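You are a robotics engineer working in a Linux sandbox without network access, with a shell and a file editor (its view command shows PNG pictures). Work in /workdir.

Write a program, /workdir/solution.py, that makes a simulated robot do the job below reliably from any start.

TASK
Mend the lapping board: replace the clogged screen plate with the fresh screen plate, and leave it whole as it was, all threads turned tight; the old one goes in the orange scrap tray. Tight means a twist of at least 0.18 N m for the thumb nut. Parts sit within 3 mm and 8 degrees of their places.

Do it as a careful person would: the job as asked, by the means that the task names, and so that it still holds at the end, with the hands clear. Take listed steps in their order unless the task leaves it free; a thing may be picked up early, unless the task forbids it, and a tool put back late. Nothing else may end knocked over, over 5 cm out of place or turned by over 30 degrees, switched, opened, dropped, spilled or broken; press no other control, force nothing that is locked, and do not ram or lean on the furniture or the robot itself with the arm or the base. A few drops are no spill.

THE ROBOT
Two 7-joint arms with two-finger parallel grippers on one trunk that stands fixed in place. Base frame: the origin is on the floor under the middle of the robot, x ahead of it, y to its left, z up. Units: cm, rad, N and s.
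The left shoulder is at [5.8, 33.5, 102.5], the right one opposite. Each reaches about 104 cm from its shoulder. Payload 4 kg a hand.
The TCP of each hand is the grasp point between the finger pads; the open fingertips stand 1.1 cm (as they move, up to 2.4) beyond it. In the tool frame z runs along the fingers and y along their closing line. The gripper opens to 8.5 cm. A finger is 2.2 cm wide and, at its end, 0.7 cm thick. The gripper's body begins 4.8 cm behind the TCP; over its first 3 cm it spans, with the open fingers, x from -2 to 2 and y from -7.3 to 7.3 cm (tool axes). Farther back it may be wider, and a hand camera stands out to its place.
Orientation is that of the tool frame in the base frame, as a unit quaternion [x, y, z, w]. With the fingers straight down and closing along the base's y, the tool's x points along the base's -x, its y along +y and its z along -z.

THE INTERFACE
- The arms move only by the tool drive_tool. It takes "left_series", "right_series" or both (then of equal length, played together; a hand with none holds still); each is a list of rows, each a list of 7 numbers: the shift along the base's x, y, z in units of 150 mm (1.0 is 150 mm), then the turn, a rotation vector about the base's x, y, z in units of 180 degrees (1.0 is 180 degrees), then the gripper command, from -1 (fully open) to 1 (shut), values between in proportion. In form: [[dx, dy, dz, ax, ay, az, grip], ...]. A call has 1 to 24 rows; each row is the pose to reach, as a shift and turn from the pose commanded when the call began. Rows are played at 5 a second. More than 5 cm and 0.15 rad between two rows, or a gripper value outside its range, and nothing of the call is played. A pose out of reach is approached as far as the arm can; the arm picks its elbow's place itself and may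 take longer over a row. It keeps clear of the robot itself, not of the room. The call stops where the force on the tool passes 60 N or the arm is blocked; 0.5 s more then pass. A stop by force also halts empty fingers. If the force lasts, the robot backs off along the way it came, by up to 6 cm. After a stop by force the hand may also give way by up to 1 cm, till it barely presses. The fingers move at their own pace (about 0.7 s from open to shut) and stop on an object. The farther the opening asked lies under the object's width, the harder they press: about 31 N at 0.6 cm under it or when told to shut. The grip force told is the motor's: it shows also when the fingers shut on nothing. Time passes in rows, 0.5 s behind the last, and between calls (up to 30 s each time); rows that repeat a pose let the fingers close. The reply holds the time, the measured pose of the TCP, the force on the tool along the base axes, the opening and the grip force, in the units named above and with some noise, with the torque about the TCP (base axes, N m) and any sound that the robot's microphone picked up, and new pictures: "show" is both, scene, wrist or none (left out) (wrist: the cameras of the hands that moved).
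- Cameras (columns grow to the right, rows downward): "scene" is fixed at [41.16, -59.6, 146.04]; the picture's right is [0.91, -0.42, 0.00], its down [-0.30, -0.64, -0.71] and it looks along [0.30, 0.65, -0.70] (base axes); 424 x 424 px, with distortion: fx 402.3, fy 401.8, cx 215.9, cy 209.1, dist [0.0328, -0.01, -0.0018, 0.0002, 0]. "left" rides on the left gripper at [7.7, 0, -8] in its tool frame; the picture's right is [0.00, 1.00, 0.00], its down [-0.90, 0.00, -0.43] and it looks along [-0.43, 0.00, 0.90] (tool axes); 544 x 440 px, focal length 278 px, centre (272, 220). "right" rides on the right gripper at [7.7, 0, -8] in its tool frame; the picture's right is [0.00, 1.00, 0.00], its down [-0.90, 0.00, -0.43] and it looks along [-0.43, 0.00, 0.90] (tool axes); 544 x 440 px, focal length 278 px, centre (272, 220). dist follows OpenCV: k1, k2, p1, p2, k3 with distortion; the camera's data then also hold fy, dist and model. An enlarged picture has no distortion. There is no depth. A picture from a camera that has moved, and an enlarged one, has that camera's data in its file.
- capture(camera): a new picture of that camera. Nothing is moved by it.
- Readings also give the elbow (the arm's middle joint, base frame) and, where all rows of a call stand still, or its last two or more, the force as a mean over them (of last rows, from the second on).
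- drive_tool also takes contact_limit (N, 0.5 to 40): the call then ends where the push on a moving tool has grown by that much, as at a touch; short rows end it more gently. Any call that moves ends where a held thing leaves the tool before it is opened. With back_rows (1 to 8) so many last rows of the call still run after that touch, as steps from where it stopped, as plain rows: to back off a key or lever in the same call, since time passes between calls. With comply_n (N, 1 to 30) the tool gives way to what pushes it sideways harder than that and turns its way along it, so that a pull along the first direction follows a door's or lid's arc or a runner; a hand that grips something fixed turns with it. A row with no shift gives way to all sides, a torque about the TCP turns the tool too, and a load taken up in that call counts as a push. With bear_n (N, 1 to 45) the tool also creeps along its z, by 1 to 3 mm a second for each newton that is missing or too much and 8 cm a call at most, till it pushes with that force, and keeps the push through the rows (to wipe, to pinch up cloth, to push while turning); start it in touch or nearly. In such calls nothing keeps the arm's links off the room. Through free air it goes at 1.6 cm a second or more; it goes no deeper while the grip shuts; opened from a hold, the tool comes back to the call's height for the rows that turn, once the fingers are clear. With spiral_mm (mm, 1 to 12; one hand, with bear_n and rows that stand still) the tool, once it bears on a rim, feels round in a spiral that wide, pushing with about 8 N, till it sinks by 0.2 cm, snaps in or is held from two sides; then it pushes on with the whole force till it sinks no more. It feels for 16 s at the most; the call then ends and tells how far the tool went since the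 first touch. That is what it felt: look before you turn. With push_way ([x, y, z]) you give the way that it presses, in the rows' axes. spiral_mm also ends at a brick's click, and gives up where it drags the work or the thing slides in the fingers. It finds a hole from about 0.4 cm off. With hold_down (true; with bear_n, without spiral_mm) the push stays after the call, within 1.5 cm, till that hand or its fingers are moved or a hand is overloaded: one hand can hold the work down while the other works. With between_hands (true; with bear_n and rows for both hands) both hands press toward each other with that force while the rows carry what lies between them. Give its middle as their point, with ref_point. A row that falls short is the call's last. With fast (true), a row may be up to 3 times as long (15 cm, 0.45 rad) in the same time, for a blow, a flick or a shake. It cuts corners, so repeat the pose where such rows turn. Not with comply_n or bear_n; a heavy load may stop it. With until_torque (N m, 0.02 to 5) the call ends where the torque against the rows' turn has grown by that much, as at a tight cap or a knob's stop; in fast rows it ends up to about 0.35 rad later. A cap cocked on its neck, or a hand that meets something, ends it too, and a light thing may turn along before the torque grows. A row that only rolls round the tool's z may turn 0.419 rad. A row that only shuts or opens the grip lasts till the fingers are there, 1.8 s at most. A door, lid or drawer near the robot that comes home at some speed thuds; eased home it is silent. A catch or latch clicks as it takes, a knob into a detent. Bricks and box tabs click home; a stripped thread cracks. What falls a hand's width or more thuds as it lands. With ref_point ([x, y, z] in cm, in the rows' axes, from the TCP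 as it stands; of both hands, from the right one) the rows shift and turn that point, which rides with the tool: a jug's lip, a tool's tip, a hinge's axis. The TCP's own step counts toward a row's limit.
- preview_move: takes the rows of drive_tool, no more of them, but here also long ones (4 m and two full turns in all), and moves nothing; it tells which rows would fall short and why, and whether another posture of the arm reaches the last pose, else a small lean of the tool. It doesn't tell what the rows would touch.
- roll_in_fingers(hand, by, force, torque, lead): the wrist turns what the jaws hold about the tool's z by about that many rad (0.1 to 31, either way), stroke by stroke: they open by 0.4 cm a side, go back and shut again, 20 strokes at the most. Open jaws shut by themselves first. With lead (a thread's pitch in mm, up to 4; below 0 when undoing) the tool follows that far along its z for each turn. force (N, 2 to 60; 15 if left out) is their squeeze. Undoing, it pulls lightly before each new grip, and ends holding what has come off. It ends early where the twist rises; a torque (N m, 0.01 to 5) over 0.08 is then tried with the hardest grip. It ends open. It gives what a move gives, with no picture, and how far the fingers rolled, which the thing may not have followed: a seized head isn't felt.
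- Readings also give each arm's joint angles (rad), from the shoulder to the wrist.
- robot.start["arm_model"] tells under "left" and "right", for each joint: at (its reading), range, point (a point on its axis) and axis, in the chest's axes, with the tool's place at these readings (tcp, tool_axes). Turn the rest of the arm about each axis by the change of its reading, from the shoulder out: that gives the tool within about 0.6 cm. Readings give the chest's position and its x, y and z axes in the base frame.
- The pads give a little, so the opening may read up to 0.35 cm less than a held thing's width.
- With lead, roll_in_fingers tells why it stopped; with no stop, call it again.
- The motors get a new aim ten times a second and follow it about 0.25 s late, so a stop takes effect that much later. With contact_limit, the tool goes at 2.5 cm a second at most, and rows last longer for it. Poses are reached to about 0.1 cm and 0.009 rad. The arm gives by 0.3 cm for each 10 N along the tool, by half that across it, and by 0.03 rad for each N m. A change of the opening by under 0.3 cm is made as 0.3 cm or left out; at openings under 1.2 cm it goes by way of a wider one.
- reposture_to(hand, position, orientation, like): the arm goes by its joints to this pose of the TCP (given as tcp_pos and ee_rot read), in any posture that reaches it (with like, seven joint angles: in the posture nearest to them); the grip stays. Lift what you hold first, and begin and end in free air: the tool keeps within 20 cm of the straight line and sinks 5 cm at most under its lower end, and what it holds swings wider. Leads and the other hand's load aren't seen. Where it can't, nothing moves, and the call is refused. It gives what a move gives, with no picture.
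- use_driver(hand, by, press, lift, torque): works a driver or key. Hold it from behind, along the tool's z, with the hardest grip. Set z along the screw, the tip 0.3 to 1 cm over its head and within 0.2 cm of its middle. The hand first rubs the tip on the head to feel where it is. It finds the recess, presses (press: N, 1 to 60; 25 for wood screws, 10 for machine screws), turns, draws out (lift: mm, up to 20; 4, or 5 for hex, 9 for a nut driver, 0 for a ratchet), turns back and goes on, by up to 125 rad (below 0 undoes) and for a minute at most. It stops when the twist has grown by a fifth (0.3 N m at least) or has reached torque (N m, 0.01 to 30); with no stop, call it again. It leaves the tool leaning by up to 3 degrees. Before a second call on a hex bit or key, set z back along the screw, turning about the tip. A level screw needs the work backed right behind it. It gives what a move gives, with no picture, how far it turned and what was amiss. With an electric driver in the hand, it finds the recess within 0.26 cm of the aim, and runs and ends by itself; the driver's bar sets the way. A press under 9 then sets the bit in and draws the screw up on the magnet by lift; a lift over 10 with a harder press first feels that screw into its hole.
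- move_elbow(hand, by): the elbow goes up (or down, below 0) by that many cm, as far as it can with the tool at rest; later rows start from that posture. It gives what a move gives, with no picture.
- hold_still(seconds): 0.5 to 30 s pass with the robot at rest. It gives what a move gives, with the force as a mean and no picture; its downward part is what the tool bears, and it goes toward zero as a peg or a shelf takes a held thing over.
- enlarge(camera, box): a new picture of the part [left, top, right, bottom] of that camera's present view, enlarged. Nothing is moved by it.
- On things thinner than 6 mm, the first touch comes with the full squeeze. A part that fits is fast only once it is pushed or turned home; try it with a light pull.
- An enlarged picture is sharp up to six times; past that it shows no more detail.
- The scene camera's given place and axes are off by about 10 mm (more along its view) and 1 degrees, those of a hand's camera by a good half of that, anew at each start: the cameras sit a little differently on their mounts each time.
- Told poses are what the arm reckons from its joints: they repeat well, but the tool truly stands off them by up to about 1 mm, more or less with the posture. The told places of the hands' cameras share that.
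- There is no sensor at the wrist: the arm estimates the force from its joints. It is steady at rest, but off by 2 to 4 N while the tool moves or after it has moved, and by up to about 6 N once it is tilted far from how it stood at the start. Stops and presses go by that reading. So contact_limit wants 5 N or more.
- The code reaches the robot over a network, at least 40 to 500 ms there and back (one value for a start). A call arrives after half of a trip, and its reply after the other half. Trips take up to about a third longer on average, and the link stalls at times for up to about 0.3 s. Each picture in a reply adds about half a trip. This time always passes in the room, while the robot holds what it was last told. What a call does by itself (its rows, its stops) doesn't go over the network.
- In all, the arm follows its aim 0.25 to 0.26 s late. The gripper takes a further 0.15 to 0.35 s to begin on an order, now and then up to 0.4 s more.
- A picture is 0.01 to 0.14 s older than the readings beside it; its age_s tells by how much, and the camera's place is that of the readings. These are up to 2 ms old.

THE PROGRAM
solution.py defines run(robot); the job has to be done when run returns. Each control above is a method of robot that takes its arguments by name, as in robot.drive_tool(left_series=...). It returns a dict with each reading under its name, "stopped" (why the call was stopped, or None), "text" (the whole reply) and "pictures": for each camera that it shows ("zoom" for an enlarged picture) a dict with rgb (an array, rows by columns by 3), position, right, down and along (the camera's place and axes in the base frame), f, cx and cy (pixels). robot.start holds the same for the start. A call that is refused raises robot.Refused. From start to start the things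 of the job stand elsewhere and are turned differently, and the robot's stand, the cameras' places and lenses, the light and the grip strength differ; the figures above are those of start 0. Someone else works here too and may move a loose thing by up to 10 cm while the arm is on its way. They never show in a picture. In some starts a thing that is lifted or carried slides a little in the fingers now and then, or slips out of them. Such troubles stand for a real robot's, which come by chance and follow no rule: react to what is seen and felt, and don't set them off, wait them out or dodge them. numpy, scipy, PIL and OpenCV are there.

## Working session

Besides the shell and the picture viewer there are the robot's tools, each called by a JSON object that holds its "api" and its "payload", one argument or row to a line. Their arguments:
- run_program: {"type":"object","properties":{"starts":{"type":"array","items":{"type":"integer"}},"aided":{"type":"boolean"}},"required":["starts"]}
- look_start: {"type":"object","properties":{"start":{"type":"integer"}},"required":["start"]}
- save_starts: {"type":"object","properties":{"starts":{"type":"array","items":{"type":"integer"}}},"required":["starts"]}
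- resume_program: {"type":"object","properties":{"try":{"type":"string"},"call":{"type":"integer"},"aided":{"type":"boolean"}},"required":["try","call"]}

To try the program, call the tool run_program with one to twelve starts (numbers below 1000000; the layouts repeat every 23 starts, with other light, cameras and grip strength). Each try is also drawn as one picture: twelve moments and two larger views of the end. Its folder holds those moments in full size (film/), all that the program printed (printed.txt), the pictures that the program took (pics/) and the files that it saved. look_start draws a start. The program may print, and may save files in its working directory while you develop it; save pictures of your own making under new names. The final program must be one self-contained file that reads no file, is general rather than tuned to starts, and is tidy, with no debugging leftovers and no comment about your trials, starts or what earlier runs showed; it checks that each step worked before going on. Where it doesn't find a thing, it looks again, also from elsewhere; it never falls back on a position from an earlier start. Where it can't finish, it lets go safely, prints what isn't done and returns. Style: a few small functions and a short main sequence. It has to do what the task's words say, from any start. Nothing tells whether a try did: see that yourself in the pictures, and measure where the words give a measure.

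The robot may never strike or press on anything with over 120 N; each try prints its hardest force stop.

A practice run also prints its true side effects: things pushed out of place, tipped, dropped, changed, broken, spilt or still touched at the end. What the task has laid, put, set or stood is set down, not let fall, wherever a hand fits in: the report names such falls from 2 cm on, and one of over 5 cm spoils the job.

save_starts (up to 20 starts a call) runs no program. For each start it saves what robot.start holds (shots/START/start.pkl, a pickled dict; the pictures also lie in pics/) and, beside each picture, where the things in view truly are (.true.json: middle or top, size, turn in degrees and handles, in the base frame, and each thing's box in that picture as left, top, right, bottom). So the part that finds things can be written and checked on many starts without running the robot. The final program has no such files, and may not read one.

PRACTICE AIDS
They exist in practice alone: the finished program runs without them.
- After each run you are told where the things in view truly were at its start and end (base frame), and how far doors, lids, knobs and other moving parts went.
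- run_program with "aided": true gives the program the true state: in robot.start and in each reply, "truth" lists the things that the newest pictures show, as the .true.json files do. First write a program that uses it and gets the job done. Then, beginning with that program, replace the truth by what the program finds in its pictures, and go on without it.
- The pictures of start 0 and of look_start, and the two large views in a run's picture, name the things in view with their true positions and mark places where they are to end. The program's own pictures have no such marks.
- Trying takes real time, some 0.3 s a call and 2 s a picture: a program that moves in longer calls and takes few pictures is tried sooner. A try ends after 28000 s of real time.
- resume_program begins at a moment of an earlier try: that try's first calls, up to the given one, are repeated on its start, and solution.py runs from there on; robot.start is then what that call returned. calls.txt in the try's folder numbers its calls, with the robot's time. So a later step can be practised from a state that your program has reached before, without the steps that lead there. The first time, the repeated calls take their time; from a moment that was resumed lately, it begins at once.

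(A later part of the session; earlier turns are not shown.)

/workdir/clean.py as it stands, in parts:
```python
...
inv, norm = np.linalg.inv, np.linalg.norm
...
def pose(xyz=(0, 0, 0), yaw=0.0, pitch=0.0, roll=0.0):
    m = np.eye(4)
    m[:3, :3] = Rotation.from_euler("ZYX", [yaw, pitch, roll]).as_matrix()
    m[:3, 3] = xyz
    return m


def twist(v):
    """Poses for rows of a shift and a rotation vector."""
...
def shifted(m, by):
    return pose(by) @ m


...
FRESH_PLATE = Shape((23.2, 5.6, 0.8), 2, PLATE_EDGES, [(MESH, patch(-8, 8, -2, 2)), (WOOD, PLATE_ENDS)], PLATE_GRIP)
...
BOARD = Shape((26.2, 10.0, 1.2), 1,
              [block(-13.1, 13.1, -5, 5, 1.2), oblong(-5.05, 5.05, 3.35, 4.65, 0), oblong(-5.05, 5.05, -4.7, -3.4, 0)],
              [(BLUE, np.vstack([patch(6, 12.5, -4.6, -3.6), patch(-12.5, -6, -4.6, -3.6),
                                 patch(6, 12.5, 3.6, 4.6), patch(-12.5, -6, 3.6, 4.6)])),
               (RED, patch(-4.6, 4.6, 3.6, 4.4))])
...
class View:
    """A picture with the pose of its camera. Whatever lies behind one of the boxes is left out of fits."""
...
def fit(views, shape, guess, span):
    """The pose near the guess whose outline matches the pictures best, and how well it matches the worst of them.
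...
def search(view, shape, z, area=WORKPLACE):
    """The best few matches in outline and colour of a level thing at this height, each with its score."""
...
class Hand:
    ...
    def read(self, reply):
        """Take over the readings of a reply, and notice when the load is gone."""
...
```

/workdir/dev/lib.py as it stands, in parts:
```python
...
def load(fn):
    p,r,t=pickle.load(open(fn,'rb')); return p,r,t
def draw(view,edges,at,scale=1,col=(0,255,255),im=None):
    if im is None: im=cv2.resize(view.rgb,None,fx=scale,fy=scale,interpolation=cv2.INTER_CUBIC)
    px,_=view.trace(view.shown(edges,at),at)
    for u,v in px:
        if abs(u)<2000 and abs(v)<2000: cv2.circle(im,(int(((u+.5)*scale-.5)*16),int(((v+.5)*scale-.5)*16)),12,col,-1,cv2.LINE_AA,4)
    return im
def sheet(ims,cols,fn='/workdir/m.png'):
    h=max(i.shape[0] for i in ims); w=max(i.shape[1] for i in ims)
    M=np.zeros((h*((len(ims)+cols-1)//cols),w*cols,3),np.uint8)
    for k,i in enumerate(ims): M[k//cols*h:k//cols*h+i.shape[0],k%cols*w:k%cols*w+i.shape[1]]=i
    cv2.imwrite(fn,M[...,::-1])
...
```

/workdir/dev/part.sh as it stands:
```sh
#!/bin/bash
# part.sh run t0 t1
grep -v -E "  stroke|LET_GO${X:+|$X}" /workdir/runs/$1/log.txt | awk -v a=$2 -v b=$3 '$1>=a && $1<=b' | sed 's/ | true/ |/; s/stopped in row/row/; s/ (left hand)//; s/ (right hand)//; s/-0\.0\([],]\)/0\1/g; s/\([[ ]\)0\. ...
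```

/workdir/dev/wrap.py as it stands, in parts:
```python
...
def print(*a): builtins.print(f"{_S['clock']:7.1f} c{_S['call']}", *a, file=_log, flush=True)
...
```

```bash
cd /workdir; W=200 dev/part.sh 027_start179 170 300 | head -90
```

```text
  188.6 c61 TAKE ['thumb nut','[0,0,-0.97] [0,0,0]']
  188.6 c62   fit13 NUT 0.63 [66.71,-7.64,82.96] [-5.8,0.4,-0.1] d=[0.1,0.02,0.06] [0,0.7,0] | [66.7,-7.6,82.2] yaw -151.0 tilt 0
  188.6 c62   -> right [66.6,-7.65,83.87] [-5.8,-0.2,-0.1] w 2.88 gf 39.8 stretch 67.1
  190.1 c63   spot thumb nut [55.0,-10.5,75.5] [-97.5,0,0]
  192.1 c64    stop right [63.28,-8.47,84.77] F [-0.1,1.4,-0.6] w 0.0 row 7: the held thing left the tool
  192.1 c64 Trying again: the thumb nut has left the fingers.
  193.3 c65   -> [63.28,-8.45,84.78] [-51.0,0,-0.1]
  193.3 c65 LOOK_FOR ['thumb nut']
  198.1 c67   search13 NUT z=76.0 [(0.81,[63.4,-12.3]),(0.65,[66.8,-7.3])] 0.1s
  198.1 c67   search14 NUT z=81.3 [(0.61,[63.6,-11.7]),(0.49,[66.4,-7.7])] 0.1s
  200.3 c69   fit14 NUT 0.79 [63.33,-12.45,75.41] [16.6,0,0] d=[-0.07,-0.1,-0.59] [0,0,0] | [63.4,-12.4,74.7] yaw 157.0 tilt 180
  202.2 c71   fit15 NUT* 0.50 [63.38,-12.5,75.27] [16.6,0,0] d=[0.04,-0.06,-0.14] [0,0,0] | [63.4,-12.4,74.7] yaw 157.0 tilt 180
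  202.2 c71   fit16 NUT* 0.50 [63.38,-12.5,75.28] [16.6,0,0] d=[0,0,0.01] [0,0,0] | [63.4,-12.4,74.7] yaw 157.0 tilt 180
  202.2 c71   fit17 NUT 0.78 [63.33,-12.45,75.28] [16.6,0,0] d=[-0.04,0.06,0] [0,0,0] | [63.4,-12.4,74.7] yaw 157.0 tilt 180
  202.2 c71   fit18 NUT 0.49 [63.38,-12.5,75.28] [16.6,0,0] d=[0,0,0] [0,0,0] | [63.4,-12.4,74.7] yaw 157.0 tilt 180
  202.2 c71   fit19 NUT* 0.50 [63.35,-12.45,75.04] [16.6,2.2,2.3] d=[0.02,0,-0.37] [2.3,2.2,0] | [63.4,-12.4,74.7] yaw 157.0 tilt 180
  202.2 c71   fit20 NUT* 0.50 [63.34,-12.45,75.04] [16.6,2.5,2.5] d=[0,0,-0.01] [0.2,0.3,0] | [63.4,-12.4,74.7] yaw 157.0 tilt 180
  202.2 c71   fit21 NUT 0.73 [63.33,-12.45,75.04] [16.6,2.5,2.5] d=[-0.01,0,0] [0,0,0] | [63.4,-12.4,74.7] yaw 157.0 tilt 180
  202.2 c71   fit22 NUT 0.50 [63.36,-12.45,75.04] [16.6,2.5,2.5] d=[0.01,0,0] [0,0,0] | [63.4,-12.4,74.7] yaw 157.0 tilt 180
  202.2 c71   fit23 NUT* 0.41 [63.34,-12.44,75.22] [16.7,-1.6,-6.8] d=[0.01,0.06,-0.17] [10.4,-1.6,-0.2] | [63.4,-12.4,74.7] yaw 157.0 tilt 180
  202.2 c71   fit24 NUT* 0.49 [63.38,-12.49,75.28] [16.0,0.5,-0.9] d=[0.03,-0.07,0.05] [5.9,2.2,-0.5] | [63.4,-12.4,74.7] yaw 157.0 tilt 180
  202.2 c71   fit25 NUT 0.78 [63.33,-12.45,75.28] [16.0,0.5,-0.9] d=[-0.04,0.06,0] [0,0,0] | [63.4,-12.4,74.7] yaw 157.0 tilt 180
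  202.2 c71   fit26 NUT 0.49 [63.38,-12.5,75.28] [16.0,0.5,-0.9] d=[0,0,0] [0,0,0] | [63.4,-12.4,74.7] yaw 157.0 tilt 180
  202.2 c71   fit27 NUT* 0.50 [63.34,-12.45,75.02] [16.9,0.2,6.8] d=[0.02,-0.12,-0.37] [-10.4,0.3,0.2] | [63.4,-12.4,74.7] yaw 157.0 tilt 180
  202.2 c71   fit28 NUT* 0.51 [63.35,-12.45,75.01] [16.9,1.2,3.1] d=[0,0,-0.01] [-3.8,1.0,0] | [63.4,-12.4,74.7] yaw 157.0 tilt 180
  202.2 c71   fit29 NUT 0.72 [63.33,-12.45,75.02] [16.9,1.2,3.1] d=[-0.02,0,0] [0,0,0] | [63.4,-12.4,74.7] yaw 157.0 tilt 180
  202.2 c71   fit30 NUT 0.53 [63.36,-12.44,75.01] [16.9,1.2,3.1] d=[0.01,0,0] [0,0,0] | [63.4,-12.4,74.7] yaw 157.0 tilt 180
  207.5 c73   fit31 NUT 0.68 [66.41,-7.58,76.21] [16.6,0,0] d=[-0.5,-0.15,0.21] [0,0,0] | [63.4,-12.4,74.7] yaw 157.0 tilt 180
  209.4 c75   fit32 NUT* 0.21 [66.39,-7.63,75.86] [16.6,0,0] d=[-0.03,-0.04,-0.35] [0,0,0] | [63.4,-12.4,74.7] yaw 157.0 tilt 180
  209.4 c75   fit33 NUT* 0.21 [66.42,-7.61,75.66] [16.6,0,0] d=[0.04,0.01,-0.2] [0,0,0] | [63.4,-12.4,74.7] yaw 157.0 tilt 180
  209.4 c75   fit34 NUT 0.40 [66.42,-7.59,75.66] [16.6,0,0] d=[0.01,0.02,0] [0,0,0] | [63.4,-12.4,74.7] yaw 157.0 tilt 180
  209.4 c75   fit35 NUT 0.22 [66.45,-7.6,75.66] [16.6,0,0] d=[0.04,0.01,0] [0,0,0] | [63.4,-12.4,74.7] yaw 157.0 tilt 180
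  209.4 c75   fit36 NUT* 0.23 [66.24,-7.6,76.04] [16.4,-20.0,-2.7] d=[-0.17,0.03,-0.16] [-2.7,-20.0,-0.6] | [63.4,-12.4,74.7] yaw 157.0 tilt 180
  209.4 c75   fit37 NUT* 0.21 [66.34,-7.56,76.28] [15.7,-13.5,-7.9] d=[0.18,0,0.19] [-5.3,6.5,-0.1] | [63.4,-12.4,74.7] yaw 157.0 tilt 180
  209.4 c75   fit38 NUT 0.51 [66.34,-7.56,76.28] [15.7,-13.5,-7.9] d=[0,0,0] [0,0,0] | [63.4,-12.4,74.7] yaw 157.0 tilt 180
  209.4 c75   fit39 NUT 0.21 [66.32,-7.56,76.28] [15.7,-13.5,-7.9] d=[-0.02,0,0] [0,0,0] | [63.4,-12.4,74.7] yaw 157.0 tilt 180
  209.4 c75   fit40 NUT* 0.20 [66.42,-7.55,76.4] [16.0,2.1,-12.7] d=[0.02,-0.03,0.2] [4.5,2.2,0] | [63.4,-12.4,74.7] yaw 157.0 tilt 180
  209.4 c75   fit41 NUT* 0.25 [66.36,-7.54,75.92] [16.5,0.5,-10.2] d=[-0.04,0.14,-0.47] [2.5,-1.7,0.1] | [63.4,-12.4,74.7] yaw 157.0 tilt 180
  209.4 c75   fit42 NUT 0.50 [66.36,-7.53,75.92] [16.5,0.5,-10.2] d=[0,0,0] [0,0,0] | [63.4,-12.4,74.7] yaw 157.0 tilt 180
  209.4 c75   fit43 NUT 0.26 [66.37,-7.54,75.92] [16.5,0.5,-10.2] d=[0.01,-0.01,0] [0,0,0] | [63.4,-12.4,74.7] yaw 157.0 tilt 180
  209.4 c75   fit44 NUT* 0.20 [66.1,-6.65,76.83] [13.3,-10.7,23.0] d=[-0.03,1.12,0.3] [5.5,-11.2,0.6] | [63.4,-12.4,74.7] yaw 157.0 tilt 180
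  209.4 c75   fit45 NUT* 0.21 [66.1,-6.65,76.83] [13.5,-10.2,23.7] d=[0,0,0.01] [0.8,0.5,0] | [63.4,-12.4,74.7] yaw 157.0 tilt 180
  209.4 c75   fit46 NUT 0.18 [66.07,-6.65,76.83] [13.5,-10.2,23.7] d=[-0.03,0.01,0] [0,0,0] | [63.4,-12.4,74.7] yaw 157.0 tilt 180
  209.4 c75   fit47 NUT 0.42 [66.1,-6.65,76.83] [13.5,-10.2,23.7] d=[0,0,0] [0,0,0] | [63.4,-12.4,74.7] yaw 157.0 tilt 180
  215.5 c77   search15 NUT z=76.0 [(0.79,[63.2,-12.3]),(0.77,[68.0,-7.8])] 0.1s
  215.5 c77   search16 NUT z=81.3 [(0.61,[65.9,-7.4]),(0.59,[62.1,-11.1])] 0.1s
  217.7 c79   fit48 NUT 0.77 [63.33,-12.43,75.13] [16.6,0,0] d=[0.13,-0.13,-0.87] [0,0,0] | [63.4,-12.4,74.7] yaw 157.0 tilt 180
  219.5 c81   fit49 NUT* 0.53 [63.31,-12.44,75.02] [16.6,0,0] d=[-0.02,0,-0.11] [0,0,0] | [63.4,-12.4,74.7] yaw 157.0 tilt 180
  219.5 c81   fit50 NUT* 0.53 [63.31,-12.44,75.01] [16.6,0,0] d=[0,0,-0.01] [0,0,0] | [63.4,-12.4,74.7] yaw 157.0 tilt 180
  219.5 c81   fit51 NUT 0.74 [63.33,-12.43,75.01] [16.6,0,0] d=[0.01,0,0] [0,0,0] | [63.4,-12.4,74.7] yaw 157.0 tilt 180
  219.5 c81   fit52 NUT 0.54 [63.31,-12.44,75.01] [16.6,0,0] d=[-0.01,0,0] [0,0,0] | [63.4,-12.4,74.7] yaw 157.0 tilt 180
  219.5 c81   fit53 NUT* 0.50 [63.32,-12.44,75.07] [16.6,-1.6,2.0] d=[-0.01,0,-0.06] [2.0,-1.6,0] | [63.4,-12.4,74.7] yaw 157.0 tilt 180
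  219.5 c81   fit54 NUT* 0.49 [63.32,-12.44,75.06] [16.5,-1.9,2.1] d=[0,0,-0.01] [0.1,-0.3,0] | [63.4,-12.4,74.7] yaw 157.0 tilt 180
  219.5 c81   fit55 NUT 0.76 [63.33,-12.44,75.06] [16.5,-1.9,2.1] d=[0.01,0,0] [0,0,0] | [63.4,-12.4,74.7] yaw 157.0 tilt 180
  219.5 c81   fit56 NUT 0.52 [63.31,-12.45,75.05] [16.5,-1.9,2.1] d=[-0.02,-0.01,0] [0,0,0] | [63.4,-12.4,74.7] yaw 157.0 tilt 180
  219.5 c81   fit57 NUT* 0.47 [63.33,-12.43,75.25] [16.2,2.6,-6.7] d=[0,-0.03,0.12] [10.5,2.6,0.1] | [63.4,-12.4,74.7] yaw 157.0 tilt 180
  219.5 c81   fit58 NUT* 0.47 [63.33,-12.43,75.24] [16.2,2.6,-6.0] d=[0,0,-0.01] [0.7,0.1,0] | [63.4,-12.4,74.7] yaw 157.0 tilt 180
  219.5 c81   fit59 NUT 0.71 [63.33,-12.43,75.24] [16.2,2.6,-6.0] d=[0,0,0] [0,0,0] | [63.4,-12.4,74.7] yaw 157.0 tilt 180
  219.5 c81   fit60 NUT 0.46 [63.29,-12.4,75.24] [16.2,2.6,-6.0] d=[-0.03,0.03,0] [0,0,0] | [63.4,-12.4,74.7] yaw 157.0 tilt 180
  219.5 c81   fit61 NUT* 0.48 [63.31,-12.44,74.97] [16.6,-1.2,4.6] d=[-0.02,-0.05,-0.15] [-12.6,-1.2,0.2] | [63.4,-12.4,74.7] yaw 157.0 tilt 180
  219.5 c81   fit62 NUT* 0.49 [63.32,-12.44,75.06] [16.6,-1.7,2.5] d=[0.01,0,0.09] [-2.1,-0.5,0.1] | [63.4,-12.4,74.7] yaw 157.0 tilt 180
  219.5 c81   fit63 NUT 0.76 [63.33,-12.44,75.06] [16.6,-1.7,2.5] d=[0.01,0,0] [0,0,0] | [63.4,-12.4,74.7] yaw 157.0 tilt 180
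  219.5 c81   fit64 NUT 0.53 [63.31,-12.45,75.06] [16.6,-1.7,2.5] d=[-0.02,-0.01,0] [0,0,0] | [63.4,-12.4,74.7] yaw 157.0 tilt 180
  219.5 c81 PARK ['thumb nut']
  219.5 c81   plan thumb nut right [0,0,1.43] [-105.0,0,0] 0.1s
  226.7 c83   fit65 NUT 0.62 [63.28,-12.46,75.01] [16.6,0,0] d=[-0.04,-0.01,0] [0,0,0] | [63.4,-12.4,74.7] yaw 157.0 tilt 180
  235.1 c86 TAKE ['thumb nut','[-0.03,0,-1.4] [105.0,0,0]']
  235.1 c87   fit66 NUT 0.55 [63.27,-12.45,74.98] [16.5,0.6,0] d=[0.03,0.01,-0.03] [0,0.6,0] | [63.3,-12.4,74.8] yaw 158.0 tilt 180
  235.1 c87   -> right [63.25,-12.49,76.41] [-88.5,0,0] w 2.88 gf 40.1 stretch 61.4
  240.6 c88   spot thumb nut [58.0,-32.5,75.5] [-60.0,0,0]
  244.1 c90   fit67 NUT 0.55 [57.96,-32.51,83.68] [-60.1,-0.1,-0.1] d=[0.03,0.01,-0.01] [0,-0.1,0] | [58.0,-32.4,83.4] yaw 81.0 tilt 180
  250.7 c95    stop right [57.98,-32.51,83.22] F [-1.2,1.3,1.5] w 0.0 row 6: the held thing left the tool
  250.7 c95 Trying again: the thumb nut has left the fingers.
  252.1 c96   -> [57.99,-32.51,83.21] [-165.2,0.3,0.3]
  252.1 c96 LOOK_FOR ['thumb nut']
  254.9 c99   search17 NUT z=76.0 [(0.84,[57.5,-32.4])] 0.1s
  254.9 c99   search18 NUT z=81.3 [(0.73,[58.0,-32.5])] 0.1s
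  257.0 c101   fit68 NUT 0.77 [57.49,-32.34,75.42] [16.6,0,0] d=[0.01,0.08,-0.58] [0,0,0] | [58.0,-32.4,83.4] yaw 81.0 tilt 180
  258.8 c103   fit69 NUT* 0.53 [57.49,-32.35,74.91] [16.6,0,0] d=[-0.01,-0.01,-0.51] [0,0,0] | [58.0,-32.4,83.4] yaw 81.0 tilt 180
  258.8 c103   fit70 NUT* 0.53 [57.49,-32.35,74.91] [16.6,0,0] d=[0,0,0] [0,0,0] | [58.0,-32.4,83.4] yaw 81.0 tilt 180
  258.8 c103   fit71 NUT 0.66 [57.5,-32.34,74.91] [16.6,0,0] d=[0.01,0.01,0] [0,0,0] | [58.0,-32.4,83.4] yaw 81.0 tilt 180
  258.8 c103   fit72 NUT 0.55 [57.49,-32.35,74.91] [16.6,0,0] d=[0,0,0] [0,0,0] | [58.0,-32.4,83.4] yaw 81.0 tilt 180
  258.8 c103   fit73 NUT* 0.52 [57.49,-32.35,74.97] [16.6,-2.3,3.2] d=[-0.01,-0.01,-0.45] [3.2,-2.3,0.1] | [58.0,-32.4,83.4] yaw 81.0 tilt 180
  258.8 c103   fit74 NUT* 0.53 [57.49,-32.35,74.96] [16.6,-2.4,3.6] d=[0,0,-0.01] [0.4,-0.1,0] | [58.0,-32.4,83.4] yaw 81.0 tilt 180
  258.8 c103   fit75 NUT 0.67 [57.5,-32.34,74.96] [16.6,-2.4,3.6] d=[0.01,0,0] [0,0,0] | [58.0,-32.4,83.4] yaw 81.0 tilt 180
  258.8 c103   fit76 NUT 0.54 [57.49,-32.36,74.96] [16.6,-2.4,3.6] d=[0,0,0] [0,0,0] | [58.0,-32.4,83.4] yaw 81.0 tilt 180
  258.8 c103   fit77 NUT* 0.41 [57.49,-32.33,75.04] [16.5,0.7,-7.0] d=[0,0.12,-0.36] [10.2,0.7,0.1] | [58.0,-32.4,83.4] yaw 81.0 tilt 180
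  258.8 c103   fit78 NUT* 0.54 [57.49,-32.35,74.91] [16.5,-0.3,0.2] d=[0,0,-0.13] [7.3,-1.0,-0.1] | [58.0,-32.4,83.4] yaw 81.0 tilt 180
  258.8 c103   fit79 NUT 0.66 [57.5,-32.34,74.91] [16.5,-0.3,0.2] d=[0.01,0.01,0] [0,0,0] | [58.0,-32.4,83.4] yaw 81.0 tilt 180
  258.8 c103   fit80 NUT 0.55 [57.49,-32.35,74.91] [16.5,-0.3,0.2] d=[0,0,0] [0,0,0] | [58.0,-32.4,83.4] yaw 81.0 tilt 180
```

```bash
cd /workdir; grep -n -E "MOUNT \['fresh|fit.*BOARD|fit.*FRESH|fit.*STUD" runs/027_start181/log.txt | sed 's/ | true/ |/; s/, /,/g' | cut -c1-200 | head -50; cat runs/026_start181/printed.txt
```

```text
33:   84.7 c38   fit11 BOARD 0.94 [67.73,-8.62,75.2] [-91.7,0.0,0.0] d=[0.05,-0.08,0.0] [0.0,0.0,0.1] | [67.8,-8.6,77.5] yaw -92.0 tilt 0
61:  213.0 c73   fit16 BOARD 0.93 [67.74,-8.63,75.2] [-91.7,0.0,0.0] d=[0.01,0.01,0.0] [0.0,0.0,-0.0] | [67.8,-8.6,77.5] yaw -92.0 tilt 0
75:  251.4 c97   fit21 BOARD 0.96 [67.82,-8.56,75.2] [-91.9,0.0,0.0] d=[-0.08,0.08,0.0] [0.0,0.0,-0.1] | [67.8,-8.6,77.5] yaw -92.0 tilt 0
105:  400.7 c136   fit26 BOARD 0.94 [67.78,-8.6,75.2] [-91.9,0.0,0.0] d=[0.04,-0.04,0.0] [0.0,0.0,-0.1] | [67.8,-8.6,77.5] yaw -92.0 tilt 0
118:  440.3 c160   fit31 BOARD 0.82 [67.82,-8.66,75.2] [-91.7,0.0,0.0] d=[0.06,0.04,0.0] [0.0,0.0,0.2] | [67.8,-8.6,77.5] yaw -92.0 tilt 0
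131:  481.8 c183   fit36 BOARD 0.88 [67.72,-8.64,75.2] [-91.7,0.0,0.0] d=[-0.02,-0.1,0.0] [0.0,0.0,0.0] | [67.8,-8.6,77.5] yaw -92.0 tilt 0
144:  515.6 c203   fit41 BOARD 0.80 [67.86,-8.78,75.2] [-91.6,0.0,0.0] d=[0.14,0.15,0.0] [0.0,0.0,0.0] | [67.8,-8.6,77.5] yaw -92.0 tilt 0
157:  552.6 c225   fit46 BOARD 0.93 [67.86,-8.7,75.2] [-91.6,0.0,0.0] d=[-0.08,-0.0,0.0] [0.0,0.0,0.0] | [67.8,-8.6,77.5] yaw -92.0 tilt 0
188:  583.7 c241   fit66 BOARD 0.87 [67.8,-8.63,75.2] [-91.7,0.0,0.0] d=[-0.07,-0.07,0.0] [0.0,0.0,-0.1] | [67.8,-8.6,77.5] yaw -92.0 tilt 0
200:  620.3 c261 MOUNT ['fresh screen plate']
202:  625.1 c263   fit73 FRESH_PLATE 0.82 [66.75,18.44,76.0] [178.2,0.0,0.0] d=[-0.35,-0.21,0.0] [0.0,0.0,0.3] | [66.7,18.4,75.6] yaw -2.0 tilt 0
204:  636.3 c269   fit74 FRESH_PLATE 0.82 [66.76,18.51,75.87] [178.5,0.2,0.1] d=[-0.02,-0.01,-0.13] [0.0,0.2,0.2] | [66.7,18.5,75.6] yaw -2.0 tilt 0
206:  644.2 c272   fit75 BOARD 0.88 [67.83,-8.64,75.2] [-91.7,0.0,0.0] d=[0.01,0.03,0.0] [0.0,0.0,0.0] | [67.8,-8.6,77.5] yaw -92.0 tilt 0
207:  648.6 c274   fit76 FRESH_PLATE 0.84 [67.82,-8.68,83.84] [-91.5,0.5,-0.4] d=[0.02,0.0,-0.13] [-0.0,0.5,0.1] | [67.8,-8.6,83.5] yaw 88.0 tilt 0
211:  663.1 c283   fit77 BOARD 0.94 [67.9,-8.6,75.2] [-91.9,0.0,0.0] d=[-0.05,0.07,0.0] [0.0,0.0,-0.3] | [67.8,-8.6,77.5] yaw -92.0 tilt 0
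212:  663.1 c284   fit78 FRESH_PLATE 0.92 [67.91,-8.57,77.0] [-91.5,0.0,0.0] d=[-0.03,0.01,0.0] [0.0,0.0,0.4] | [67.8,-8.6,76.6] yaw 88.0 tilt 0
219:  687.2 c296   fit81 BOARD 0.80 [67.9,-8.64,75.2] [-91.7,0.0,0.0] d=[0.04,-0.0,0.0] [0.0,0.0,0.3] | [67.8,-8.6,77.5] yaw -92.0 tilt 0
220:  687.2 c297   fit82 STUD 0.82 [68.16,1.37,81.0] [-1.7,0.0,0.0] d=[-0.02,0.02,0.0] [0.0,0.0,0.0] 
221:  687.2 c298   fit83 FRESH_PLATE 0.91 [67.92,-8.59,77.0] [-91.2,0.0,0.0] d=[-0.06,0.02,0.0] [0.0,0.0,0.4] | [67.8,-8.6,76.6] yaw 88.0 tilt 0
226:  704.0 c310   fit85 BOARD 0.78 [67.87,-8.64,75.2] [-91.6,0.0,0.0] d=[0.02,-0.0,0.0] [0.0,0.0,0.0] | [67.8,-8.6,77.5] yaw -92.0 tilt 0
234:  727.1 c323   fit89 BOARD 0.89 [67.74,-8.64,75.2] [-91.8,0.0,0.0] d=[0.01,-0.13,0.0] [0.0,0.0,-0.2] | [67.8,-8.6,77.5] yaw -92.0 tilt 0
235:  727.1 c324   fit90 STUD 0.81 [67.42,-18.63,81.0] [-1.8,0.0,0.0] d=[-0.01,0.01,0.0] [0.0,0.0,0.0] 
236:  727.1 c325   fit91 FRESH_PLATE 0.78 [67.8,-8.59,77.0] [-91.5,0.0,0.0] d=[-0.05,0.05,0.0] [0.0,0.0,0.3] | [67.8,-8.6,76.6] yaw 88.0 tilt 0
241:  744.4 c337   fit93 BOARD 0.87 [67.72,-8.63,75.2] [-91.7,0.0,0.0] d=[-0.0,-0.01,0.0] [0.0,0.0,0.1] | [67.8,-8.6,77.5] yaw -92.0 tilt 0
249:  769.8 c350   fit97 BOARD 0.91 [67.84,-8.66,75.2] [-91.6,0.0,0.0] d=[0.02,0.12,0.0] [0.0,0.0,0.1] | [67.8,-8.6,77.5] yaw -92.0 tilt 0
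256:  787.2 c362   fit101 BOARD 0.84 [67.79,-8.64,75.2] [-91.8,0.0,0.0] d=[-0.01,-0.04,0.0] [0.0,0.0,-0.2] | [67.8,-8.6,77.5] yaw -92.0 tilt 0
264:  811.7 c375   fit105 BOARD 0.74 [67.88,-8.65,75.2] [-91.6,0.0,0.0] d=[0.01,0.09,0.0] [0.0,0.0,0.2] | [67.8,-8.6,77.5] yaw -92.0 tilt 0
265:  811.7 c376   fit106 STUD 0.77 [68.13,1.36,81.0] [-1.6,0.0,0.0] d=[-0.03,0.01,0.0] [0.0,0.0,-0.0] 
271:  825.5 c387   fit109 BOARD 0.73 [67.85,-8.67,75.2] [-91.7,0.0,0.0] d=[0.03,0.0,0.0] [0.0,0.0,-0.0] | [67.8,-8.6,77.5] yaw -92.0 tilt 0
279:  847.6 c400   fit113 BOARD 0.76 [67.85,-8.66,75.2] [-91.7,0.0,0.0] d=[-0.01,-0.0,0.0] [0.0,0.0,-0.0] | [67.8,-8.6,77.5] yaw -92.0 tilt 0
280:  847.6 c401   fit114 STUD 0.83 [68.09,1.36,81.0] [-1.7,0.0,0.0] d=[-0.05,0.02,0.0] [0.0,0.0,-0.0] 
286:  858.1 c410   fit117 BOARD 0.76 [67.87,-8.66,75.2] [-91.6,0.0,0.0] d=[0.02,0.07,0.0] [0.0,0.0,0.0] | [67.8,-8.6,77.5] yaw -92.0 tilt 0
289:  867.3 c415   fit119 BOARD 0.96 [67.82,-8.58,75.2] [-91.8,0.0,0.0] d=[-0.08,-0.05,0.0] [0.0,0.0,-0.1] | [67.8,-8.6,77.5] yaw -92.0 tilt 0
305: 1014.9 c437   fit121 BOARD 0.95 [67.82,-8.57,75.2] [-91.8,0.0,0.0] d=[-0.01,0.0,0.0] [0.0,0.0,0.0] | [67.8,-8.6,77.5] yaw -92.0 tilt 0
313: 1038.5 c449   fit125 BOARD 0.92 [67.72,-8.63,75.2] [-91.7,0.0,0.0] d=[0.07,-0.1,0.0] [0.0,0.0,0.0] | [67.8,-8.6,77.5] yaw -92.0 tilt 0
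314: 1038.5 c450   fit126 STUD 0.83 [67.39,-18.61,81.0] [-1.7,0.0,0.0] d=[-0.03,0.01,0.0] [0.0,0.0,0.0] 
320: 1053.6 c462   fit129 BOARD 0.91 [67.7,-8.61,75.2] [-91.6,0.0,0.0] d=[-0.01,0.02,0.0] [0.0,0.0,0.1] | [67.8,-8.6,77.5] yaw -92.0 tilt 0
328: 1073.2 c472   fit133 BOARD 0.92 [67.69,-8.64,75.2] [-91.6,0.0,0.0] d=[0.03,-0.01,0.0] [0.0,0.0,0.0] | [67.8,-8.6,77.5] yaw -92.0 tilt 0
329: 1073.2 c473   fit134 STUD 0.79 [67.38,-18.62,81.0] [-1.6,0.0,0.0] d=[-0.04,0.02,0.0] [0.0,0.0,0.0] 
335: 1083.5 c482   fit137 BOARD 0.93 [67.73,-8.64,75.2] [-91.7,0.0,0.0] d=[0.02,0.08,0.0] [0.0,0.0,-0.1] | [67.7,-8.6,77.5] yaw -92.0 tilt 0
338: 1085.9 c485   fit139 BOARD 0.93 [67.72,-8.67,75.2] [-91.9,0.0,0.0] d=[0.03,-0.01,0.0] [0.0,0.0,-0.2] | [67.7,-8.6,77.5] yaw -92.0 tilt 0
354: 1224.8 c505   fit141 BOARD 0.93 [67.64,-8.65,75.2] [-91.7,0.0,0.0] d=[-0.02,-0.08,0.0] [0.0,0.0,0.1] | [67.7,-8.6,77.5] yaw -92.0 tilt 0
Trying again: the clogged screen plate has left the fingers.
Trying again: the fresh screen plate stopped short of its place.
Trying again: the fresh screen plate would not come up.
Trying again: the fresh screen plate was not where it was expected.
Trying again: the fresh screen plate would not come up.
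Trying again: the fingers have not got the fresh screen plate.
Trying again: the fresh screen plate lies amiss in the fingers.
Trying again: the screen clamp was not where it was expected.
Trying again: the screen clamp stopped short of its place.
Trying again: the screen clamp stopped short of its place.
Trying again: the screen clamp stopped short of its place.
Trying again: the screen clamp stopped short of its place.
Trying again: the screen clamp stopped short of its place.
Trying again: the screen clamp stopped short of its place.
Trying again: the screen clamp stopped short of its place.
Not finished: a screen clamp is not on the board. Not on the board: screen clamp, screen clamp, guide fence, nylon collar, thumb nut, nylon collar, thumb nut.
```

```bash
cd /workdir; ls runs/026_start181 | head; ls runs/026_start181/pics | wc -l; head -5 runs/026_start181/calls.txt; cat dev/pics.py; grep -n -A1 "CALIBRATE" runs/027_start181/log.txt | head -3; grep -n -E "^ *[0-9.]+ c[0-9]+   -> \[" runs/027_start181/log.txt | head -2
```

```text
calls.txt
film
film.png
pics
printed.txt
solution.py
278
1 5.4 s drive_tool
2 7.6 s drive_tool
3 7.8 s capture
4 13.4 s drive_tool
5 15.5 s drive_tool
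# pics.py RUN cols scale n n n ... : sheet of the program's own pictures (by position from the end if negative)
import sys,glob,cv2,numpy as np
run,cols,sc=sys.argv[1],int(sys.argv[2]),float(sys.argv[3]); fs=sorted(glob.glob(f'/workdir/runs/{run}/pics/*.png'),key=lambda f:int(f.split('/')[-1].split('_')[0]))
ims=[]
for a in sys.argv[4:]:
    f=fs[int(a)] if a[0]=='-' else next(f for f in fs if int(f.split('/')[-1].split('_')[0])==int(a))
    im=cv2.resize(cv2.imread(f),(int(544*sc),int(440*sc)),interpolation=cv2.INTER_AREA); cv2.putText(im,f.split('/')[-1][:-4],(3,14),0,.5,(255,0,255),1); ims.append(im)
ims+=[ims[0]*0]*(-len(ims)%cols)
cv2.imwrite('/workdir/m.png',np.vstack([np.hstack(ims[i:i+cols]) for i in range(0,len(ims),cols)]))
13:   19.6 c10 CALIBRATE ['right', 'thumb nut']
14-   39.5 c14   fit1 NUT 0.82 [67.11, -18.26, 80.85] [-1.8, 0.0, 0.0] d=[-0.09, -0.08, -0.45] [0.0, 0.0, 0.0] | true [67.4, -18.6, 80.5] yaw -92.0 tilt 0
--
19:   53.3 c22   -> [0.34, -0.01, -0.52] [0.01, 0.4, 0.1]
26:   76.0 c34   -> [0.08, -0.38, 0.63] [0.01, -0.08, -0.32]
```

```bash
cd /workdir; python3 - <<'E'
import glob,json
seen={}
for f in sorted(glob.glob('shots/*/pics/*scene.true.json')+glob.glob('shots/*/*scene.true.json')):
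    s=int(f.split('/')[1]); 
    if s%23 in seen: continue
    t=json.load(open(f)); t=t['things'] if isinstance(t,dict) else t
    seen[s%23]=[(x['name'][:5],x.get('centre',x.get('top'))[:2],x.get('yaw')) for x in t if x['name'] in('lapping board','fresh screen plate','scrap tray')]
for k in sorted(seen): print(k,seen[k])
E
```

```text
0 [('lappi', [65.9, 7.5], -106.0), ('fresh', [71.6, 25.5], -18.0), ('scrap', [72.6, -21.3], 62.0)]
1 [('lappi', [67.9, 8.7], -84.0), ('fresh', [68.7, 27.4], 3.0)]
2 [('lappi', [72.3, 12.7], -108.0), ('fresh', [78.9, 38.9], -18.0), ('scrap', [69.5, -15.0], -90.0)]
3 [('lappi', [67.7, 7.4], -102.0), ('fresh', [71.5, 34.2], -12.0), ('scrap', [69.5, -20.0], -90.0)]
4 [('lappi', [73.1, 12.6], -91.0), ('fresh', [65.9, 30.4], 3.0), ('scrap', [69.5, -20.0], -90.0)]
5 [('lappi', [67.8, -2.3], -95.0), ('fresh', [68.4, 24.8], -5.0), ('scrap', [69.5, -30.0], -90.0)]
6 [('lappi', [62.1, 8.2], -103.0), ('fresh', [66.4, 34.9], -13.0), ('scrap', [69.5, -15.0], -90.0)]
7 [('lappi', [68.0, 19.8], -100.0), ('fresh', [75.8, 38.0], -10.0), ('scrap', [73.2, -9.1], 83.0)]
8 [('lappi', [58.8, 6.4], -94.0), ('fresh', [63.9, 25.3], -3.0), ('scrap', [69.5, -20.0], -90.0)]
9 [('lappi', [69.8, -2.7], -96.0), ('fresh', [70.7, 24.3], -6.0), ('scrap', [69.5, -25.0], -90.0)]
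10 [('lappi', [69.4, -5.6], -104.0), ('fresh', [74.0, 21.0], -14.0), ('scrap', [74.5, -30.0], -90.0)]
11 [('lappi', [66.8, 11.3], -108.0), ('fresh', [73.3, 37.6], -18.0), ('scrap', [69.5, -20.0], -90.0)]
12 [('lappi', [71.5, 11.3], -107.0), ('fresh', [77.6, 37.7], -17.0), ('scrap', [69.5, -20.0], -90.0)]
13 [('lappi', [68.8, 30.5], -80.0), ('fresh', [70.4, 49.4], 9.0), ('scrap', [69.5, -10.0], -90.0)]
14 [('lappi', [69.9, 1.9], -85.0), ('fresh', [65.4, 28.6], 5.0), ('scrap', [69.5, -20.0], -90.0)]
15 [('lappi', [66.9, 9.7], -108.0), ('fresh', [73.4, 36.0], -18.0), ('scrap', [74.5, -15.0], -90.0)]
16 [('lappi', [72.7, 6.8], -98.0), ('fresh', [74.3, 33.8], -8.0), ('scrap', [69.5, -20.0], -90.0)]
17 [('lappi', [70.9, 9.2], -97.0), ('fresh', [68.4, 28.1], -9.0), ('scrap', [69.5, -15.0], -90.0)]
18 [('lappi', [69.2, 2.2], -105.0), ('fresh', [74.2, 28.8], -15.0), ('scrap', [69.5, -20.0], -90.0)]
19 [('lappi', [62.7, 5.6], -109.0), ('fresh', [69.3, 31.9], -19.0), ('scrap', [69.5, -20.0], -90.0)]
20 [('lappi', [67.8, -8.6], -92.0), ('fresh', [66.7, 18.4], -2.0), ('scrap', [69.5, -30.0], -90.0)]
21 [('lappi', [69.0, 9.7], -85.0), ('fresh', [64.5, 36.4], 5.0), ('scrap', [69.5, -20.0], -90.0)]
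22 [('lappi', [66.8, 9.1], -107.0), ('fresh', [68.8, 28.6], -18.0), ('scrap', [69.5, -20.0], -90.0)]
```

```bash
cd /workdir; sed -n 236,330p runs/026_start181/calls.txt | awk '{printf "%s:%s:%s ", $1,$2,substr($4,1,3)}'; echo; ls runs/026_start181/pics | sort -n | grep png | awk -F_ '$1>50 && $1<100' | tr '\n' ' '; cat runs/026_start181/pics/$(ls runs/026_start181/pics | sort -n | grep json | sed -n 70p)
```

```text
236:573.4:dri 237:577.3:dri 238:579.3:dri 239:579.5:enl 240:583.4:dri 241:585.1:dri 242:585.4:enl 243:589.4:dri 244:589.6:enl 245:591.1:dri 246:592.4:dri 247:593.7:dri 248:594.9:dri 249:600.3:dri 250:601.5:dri 251:603.2:dri 252:607.0:dri 253:607.2:enl 254:607.5:enl 255:611.7:dri 256:611.9:enl 257:613.6:dri 258:614.9:dri 259:616.2:dri 260:617.5:dri 261:622.1:dri 262:624.1:dri 263:624.3:enl 264:629.1:dri 265:631.8:dri 266:632.0:enl 267:636.1:dri 268:636.3:enl 269:637.8:dri 270:639.8:dri 271:640.9:dri 272:642.2:dri 273:643.5:dri 274:644.8:dri 275:646.1:dri 276:648.1:dri 277:649.6:dri 278:650.9:dri 279:652.1:dri 280:653.4:dri 281:654.6:dri 282:656.0:dri 283:657.3:dri 284:658.6:dri 285:659.9:dri 286:661.1:dri 287:662.4:dri 288:663.8:dri 289:665.0:dri 290:666.3:dri 291:667.5:dri 292:668.8:dri 293:670.2:dri 294:671.4:dri 295:672.6:dri 296:673.9:dri 297:675.1:dri 298:676.4:dri 299:677.6:dri 300:678.9:dri 301:680.2:dri 302:681.5:dri 303:682.7:dri 304:684.0:dri 305:685.2:dri 306:686.5:dri 307:687.8:dri 308:689.1:dri 309:690.8:dri 310:692.1:dri 311:693.0:dri 312:694.5:dri 313:695.7:dri 314:697.8:dri 315:698.0:enl 316:701.8:dri 317:702.0:cap 318:704.8:dri 319:705.0:enl 320:706.9:dri 321:707.0:enl 322:715.0:dri 323:715.1:enl 324:715.5:enl 325:717.1:dri 326:718.3:dri 327:719.6:dri 328:720.8:dri 329:724.9:dri 330:726.7:dri 
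081_zoom.png 086_zoom.png 096_zoom.png 098_zoom.png 099_zoom.png {"position": [69.67, -8.82, 113.33], "right": [0.0021, -1.0, -0.0006], "down": [-0.9699, -0.0022, 0.2434], "along": [-0.2434, 0.0001, -0.9699], "f": 278.0, "cx": 272.0, "cy": 220.0, "age_s": 0.04}
```

```bash
cd /workdir; awk '$4=="enlarge"||$4=="capture"{n++; if($1>=236&&$1<=330) printf "%s->%s ", $1,n}' runs/026_start181/calls.txt; echo; ls runs/026_start181/pics | grep png | sort -n | tr '\n' ' ' | cut -c1-2400
```

```text
239->57 242->58 244->59 253->60 254->61 256->62 263->63 266->64 268->65 315->66 317->67 319->68 321->69 323->70 324->71 
000_left.png 000_right.png 000_scene.png 004_right.png 008_left.png 010_right.png 013_left.png 018_zoom.png 021_zoom.png 023_zoom.png 026_zoom.png 028_zoom.png 034_zoom.png 036_zoom.png 039_zoom.png 041_zoom.png 044_zoom.png 049_zoom.png 050_zoom.png 081_zoom.png 086_zoom.png 096_zoom.png 098_zoom.png 099_zoom.png 106_zoom.png 109_zoom.png 120_zoom.png 124_zoom.png 125_zoom.png 156_zoom.png 160_zoom.png 170_zoom.png 172_zoom.png 173_zoom.png 177_zoom.png 180_zoom.png 190_zoom.png 194_zoom.png 195_zoom.png 200_zoom.png 204_zoom.png 214_zoom.png 216_zoom.png 217_zoom.png 224_zoom.png 228_zoom.png 235_zoom.png 237_zoom.png 238_zoom.png 243_zoom.png 247_zoom.png 256_zoom.png 258_zoom.png 259_zoom.png 264_zoom.png 269_right.png 271_zoom.png 273_zoom.png 275_zoom.png 281_zoom.png 284_zoom.png 286_zoom.png 295_zoom.png 296_zoom.png 299_zoom.png 306_zoom.png 309_zoom.png 311_zoom.png 360_zoom.png 362_right.png 364_zoom.png 366_zoom.png 369_zoom.png 370_zoom.png 377_zoom.png 385_zoom.png 396_right.png 398_zoom.png 400_zoom.png 404_zoom.png 405_zoom.png 412_zoom.png 419_zoom.png 423_zoom.png 426_zoom.png 428_zoom.png 440_zoom.png 441_zoom.png 443_zoom.png 450_zoom.png 453_zoom.png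 454_zoom.png 455_zoom.png 457_zoom.png 537_zoom.png 538_zoom.png 543_left.png 545_zoom.png 547_zoom.png 549_zoom.png 554_zoom.png 557_zoom.png 558_zoom.png 559_zoom.png 561_zoom.png 667_zoom.png 675_zoom.png 677_zoom.png 684_zoom.png 687_zoom.png 688_zoom.png 689_zoom.png 691_zoom.png 802_zoom.png 803_zoom.png 804_zoom.png 806_zoom.png 914_zoom.png 915_zoom.png 916_zoom.png 918_zoom.png 1029_zoom.png 1038_zoom.png 1040_zoom.png 1047_zoom.png 1051_zoom.png 1052_zoom.png 1053_zoom.png 1055_zoom.png 1160_zoom.png 1161_zoom.png 1162_zoom.png 1164_zoom.png 1261_zoom.png 1262_zoom.png 1263_zoom.png 1265_zoom.png 1372_zoom.png 1379_zoom.png 
```

```bash
cd /workdir; cat > dev/t181.py <<'E'
exec(open('/workdir/dev/lib.py').read())
def pview(run,n,corr):
    f=glob.glob(f'/workdir/runs/{run}/pics/{n:03d}_*.png')[0]; j=json.load(open(f[:-4]+'.json'))
    told=np.eye(4); told[:3,:3]=np.array([j['right'],j['down'],j['along']]).T; told[:3,3]=j['position']
    u,_,vt=np.linalg.svd(told[:3,:3]); told[:3,:3]=u@vt
    return View(dict(j,rgb=cv2.imread(f)[...,::-1].copy()),told,corr)
CAMERA = np.array([[0, 0.9027, 0.4302, -7.7], [1, 0, 0, 0], [0, 0.4302, -0.9027, 8], [0, 0, 0, 1]])
corr=twist(np.r_[0.34,-0.01,-0.52,np.radians([0.01,0.4,0.1])])
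P=lambda at:(np.round(at[:3,3],2),np.round(np.degrees(Rotation.from_matrix(at[:3,:3]).as_euler('ZYX')),1))
board=pose((67.8,-8.62,75.2),np.radians(-91.7))
ims=[]
for n in (286,295,296,299,306,309,311):
    v=pview('026_start181',n,corr); print(n,P(v.told@inv(CAMERA)))
    if n in (286,295,309): 
        at,s=fit([v],BOARD,board,(1.2,1.2,0,0,0,0.08)); print('  board',P(at),s); ims.append(draw(v,BOARD.edges,at))
    if n==311:
        at,s=fit([v],FRESH_PLATE,shifted(board,(0,0,8.7)),(0.8,0.5,0.5,0,0.1,0.03)); print('  plate',P(at),s); ims.append(draw(v,FRESH_PLATE.edges,at))
sheet(ims,2)
E
python3 dev/t181.py
```

```text
286 (array([ 70.57, -30.11,  84.7 ]), array([179.8,  -0. ,   0.4]))
  board (array([67.66, -8.66, 75.2 ]), array([-92.1,   0. ,   0. ])) 0.8348914278966743
295 (array([ 71.38, -35.11,  91.75]), array([-90.2,  -0.2,  -0.1]))
  board (array([67.97, -8.65, 75.2 ]), array([-91.5,   0. ,   0. ])) 0.22906940148633473
296 (array([ 71.38, -35.11,  91.76]), array([-90.2,  -0.2,  -0.1]))
299 (array([58.45, 18.79, 86.13]), array([177.7,  34.7,  -0. ]))
306 (array([66.83, 18.47, 76.87]), array([178.1,  34.2,   0. ]))
309 (array([55.19, -8.2 , 84.89]), array([178.2,  34.2,   0.4]))
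  board (array([67.82, -8.62, 75.2 ]), array([-91.7,   0. ,   0. ])) 0.6225878075576241
311 (array([67.81, -8.5 , 84.79]), array([-92.3,  34.5,  -0.1]))
  plate (array([67.77, -8.65, 83.4 ]), array([-92.3,   1.2,  -0. ])) 0.7936051694528271
```

View /workdir/m.png

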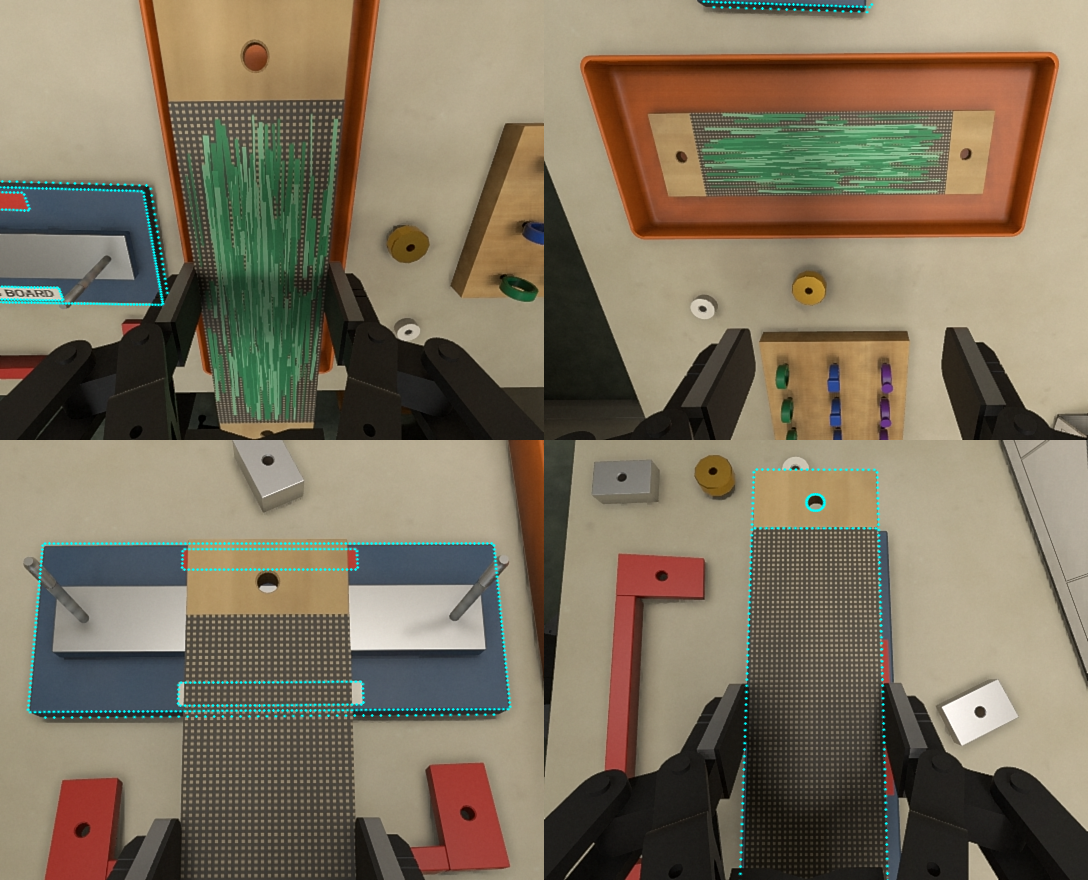

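```bash
cd /workdir; cat > dev/catch.py <<'E'
import glob,re,sys
for f in sorted(glob.glob('runs/0[12]*_start*/log.txt')):
    L=open(f).read().split('\n'); out=[]
    for i,l in enumerate(L):
        m=re.search(r"MOUNT \['(fresh|guide)",l)
        if not m: continue
        stops=[];lean=None;started=False
        for k in L[i+1:]:
            if 'MOUNT' in k or 'PARK' in k or ('LET_GO' in k and started): break
            t=re.search(r"-> (left|right) \[.*?\] \[(.*?)\] w",k)
            if t: lean=t.group(2).split(',')[1]; started=True
            s=re.search(r"stop \w+ \[(.*?)\]",k)
            if s and started: stops.append(float(s.group(1).split(',')[2]))
        if len([z for z in stops if z>min(stops)+0.7])>0 or (stops and min(stops)>80.5): out.append((m.group(1),lean,stops[:24]))
    if out: print(f.split('/')[1],out)
print(len(glob.glob('runs/0[12]*_start*/log.txt')))
E
python3 dev/catch.py | cut -c1-330
```

```text
014_start1 [('guide', ' -0.1', [81.03, 81.02])]
017_start75 [('guide', ' 11.4', [82.55, 82.41, 82.12, 79.92])]
017_start79 [('fresh', ' 20.2', [82.84, 78.09])]
017_start84 [('fresh', ' 0.3', [83.0, 81.43, 80.76, 78.26])]
017_start85 [('guide', ' 33.9', [82.71, 82.59, 82.75, 82.61, 82.55, 82.67, 80.96, 80.86, 81.06, 81.22])]
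017_start86 [('guide', ' 0.1', [82.56, 80.07])]
017_start88 [('guide', ' 0.0', [82.75, 82.74, 82.74, 82.74, 79.91])]
022_start100 [('guide', ' 0.0', [84.99])]
022_start103 [('fresh', ' 0.1', [82.87, 82.54, 78.55, 78.48]), ('guide', ' -0.1', [82.46])]
022_start106 [('guide', ' 20.1', [82.67, 82.55, 80.07])]
022_start97 [('fresh', ' 12.0', [80.91, 79.82, 79.14, 78.09]), ('guide', ' 0.0', [82.64]), ('guide', ' 12.0', [81.29, 80.32, 80.31])]
023_start118 [('fresh', ' 0.0', [82.81, 78.15]), ('guide', ' -0.3', [82.64, 79.86])]
023_start122 [('fresh', ' 11.3', [83.67, 78.13])]
023_start123 [('fresh', ' -0.2', [82.93, 82.93, 78.08])]
024_start129 [('guide', ' 19.9', [80.66]), ('guide', ' -10.8', [82.72, 82.73, 82.71, 82.71, 79.89])]
025_start138 [('fresh', ' 0.1', [81.79, 80.35, 78.14]), ('guide', ' 0.0', [82.58, 82.58, 82.43, 79.73])]
025_start140 [('guide', ' 34.2', [81.17, 80.29, 80.29])]
025_start142 [('fresh', ' -0.0', [82.98, 82.97, 78.15])]
025_start148 [('guide', ' 0.0', [82.77, 79.9])]
025_start150 [('guide', ' 34.4', [82.65, 82.56, 79.92])]
57
```

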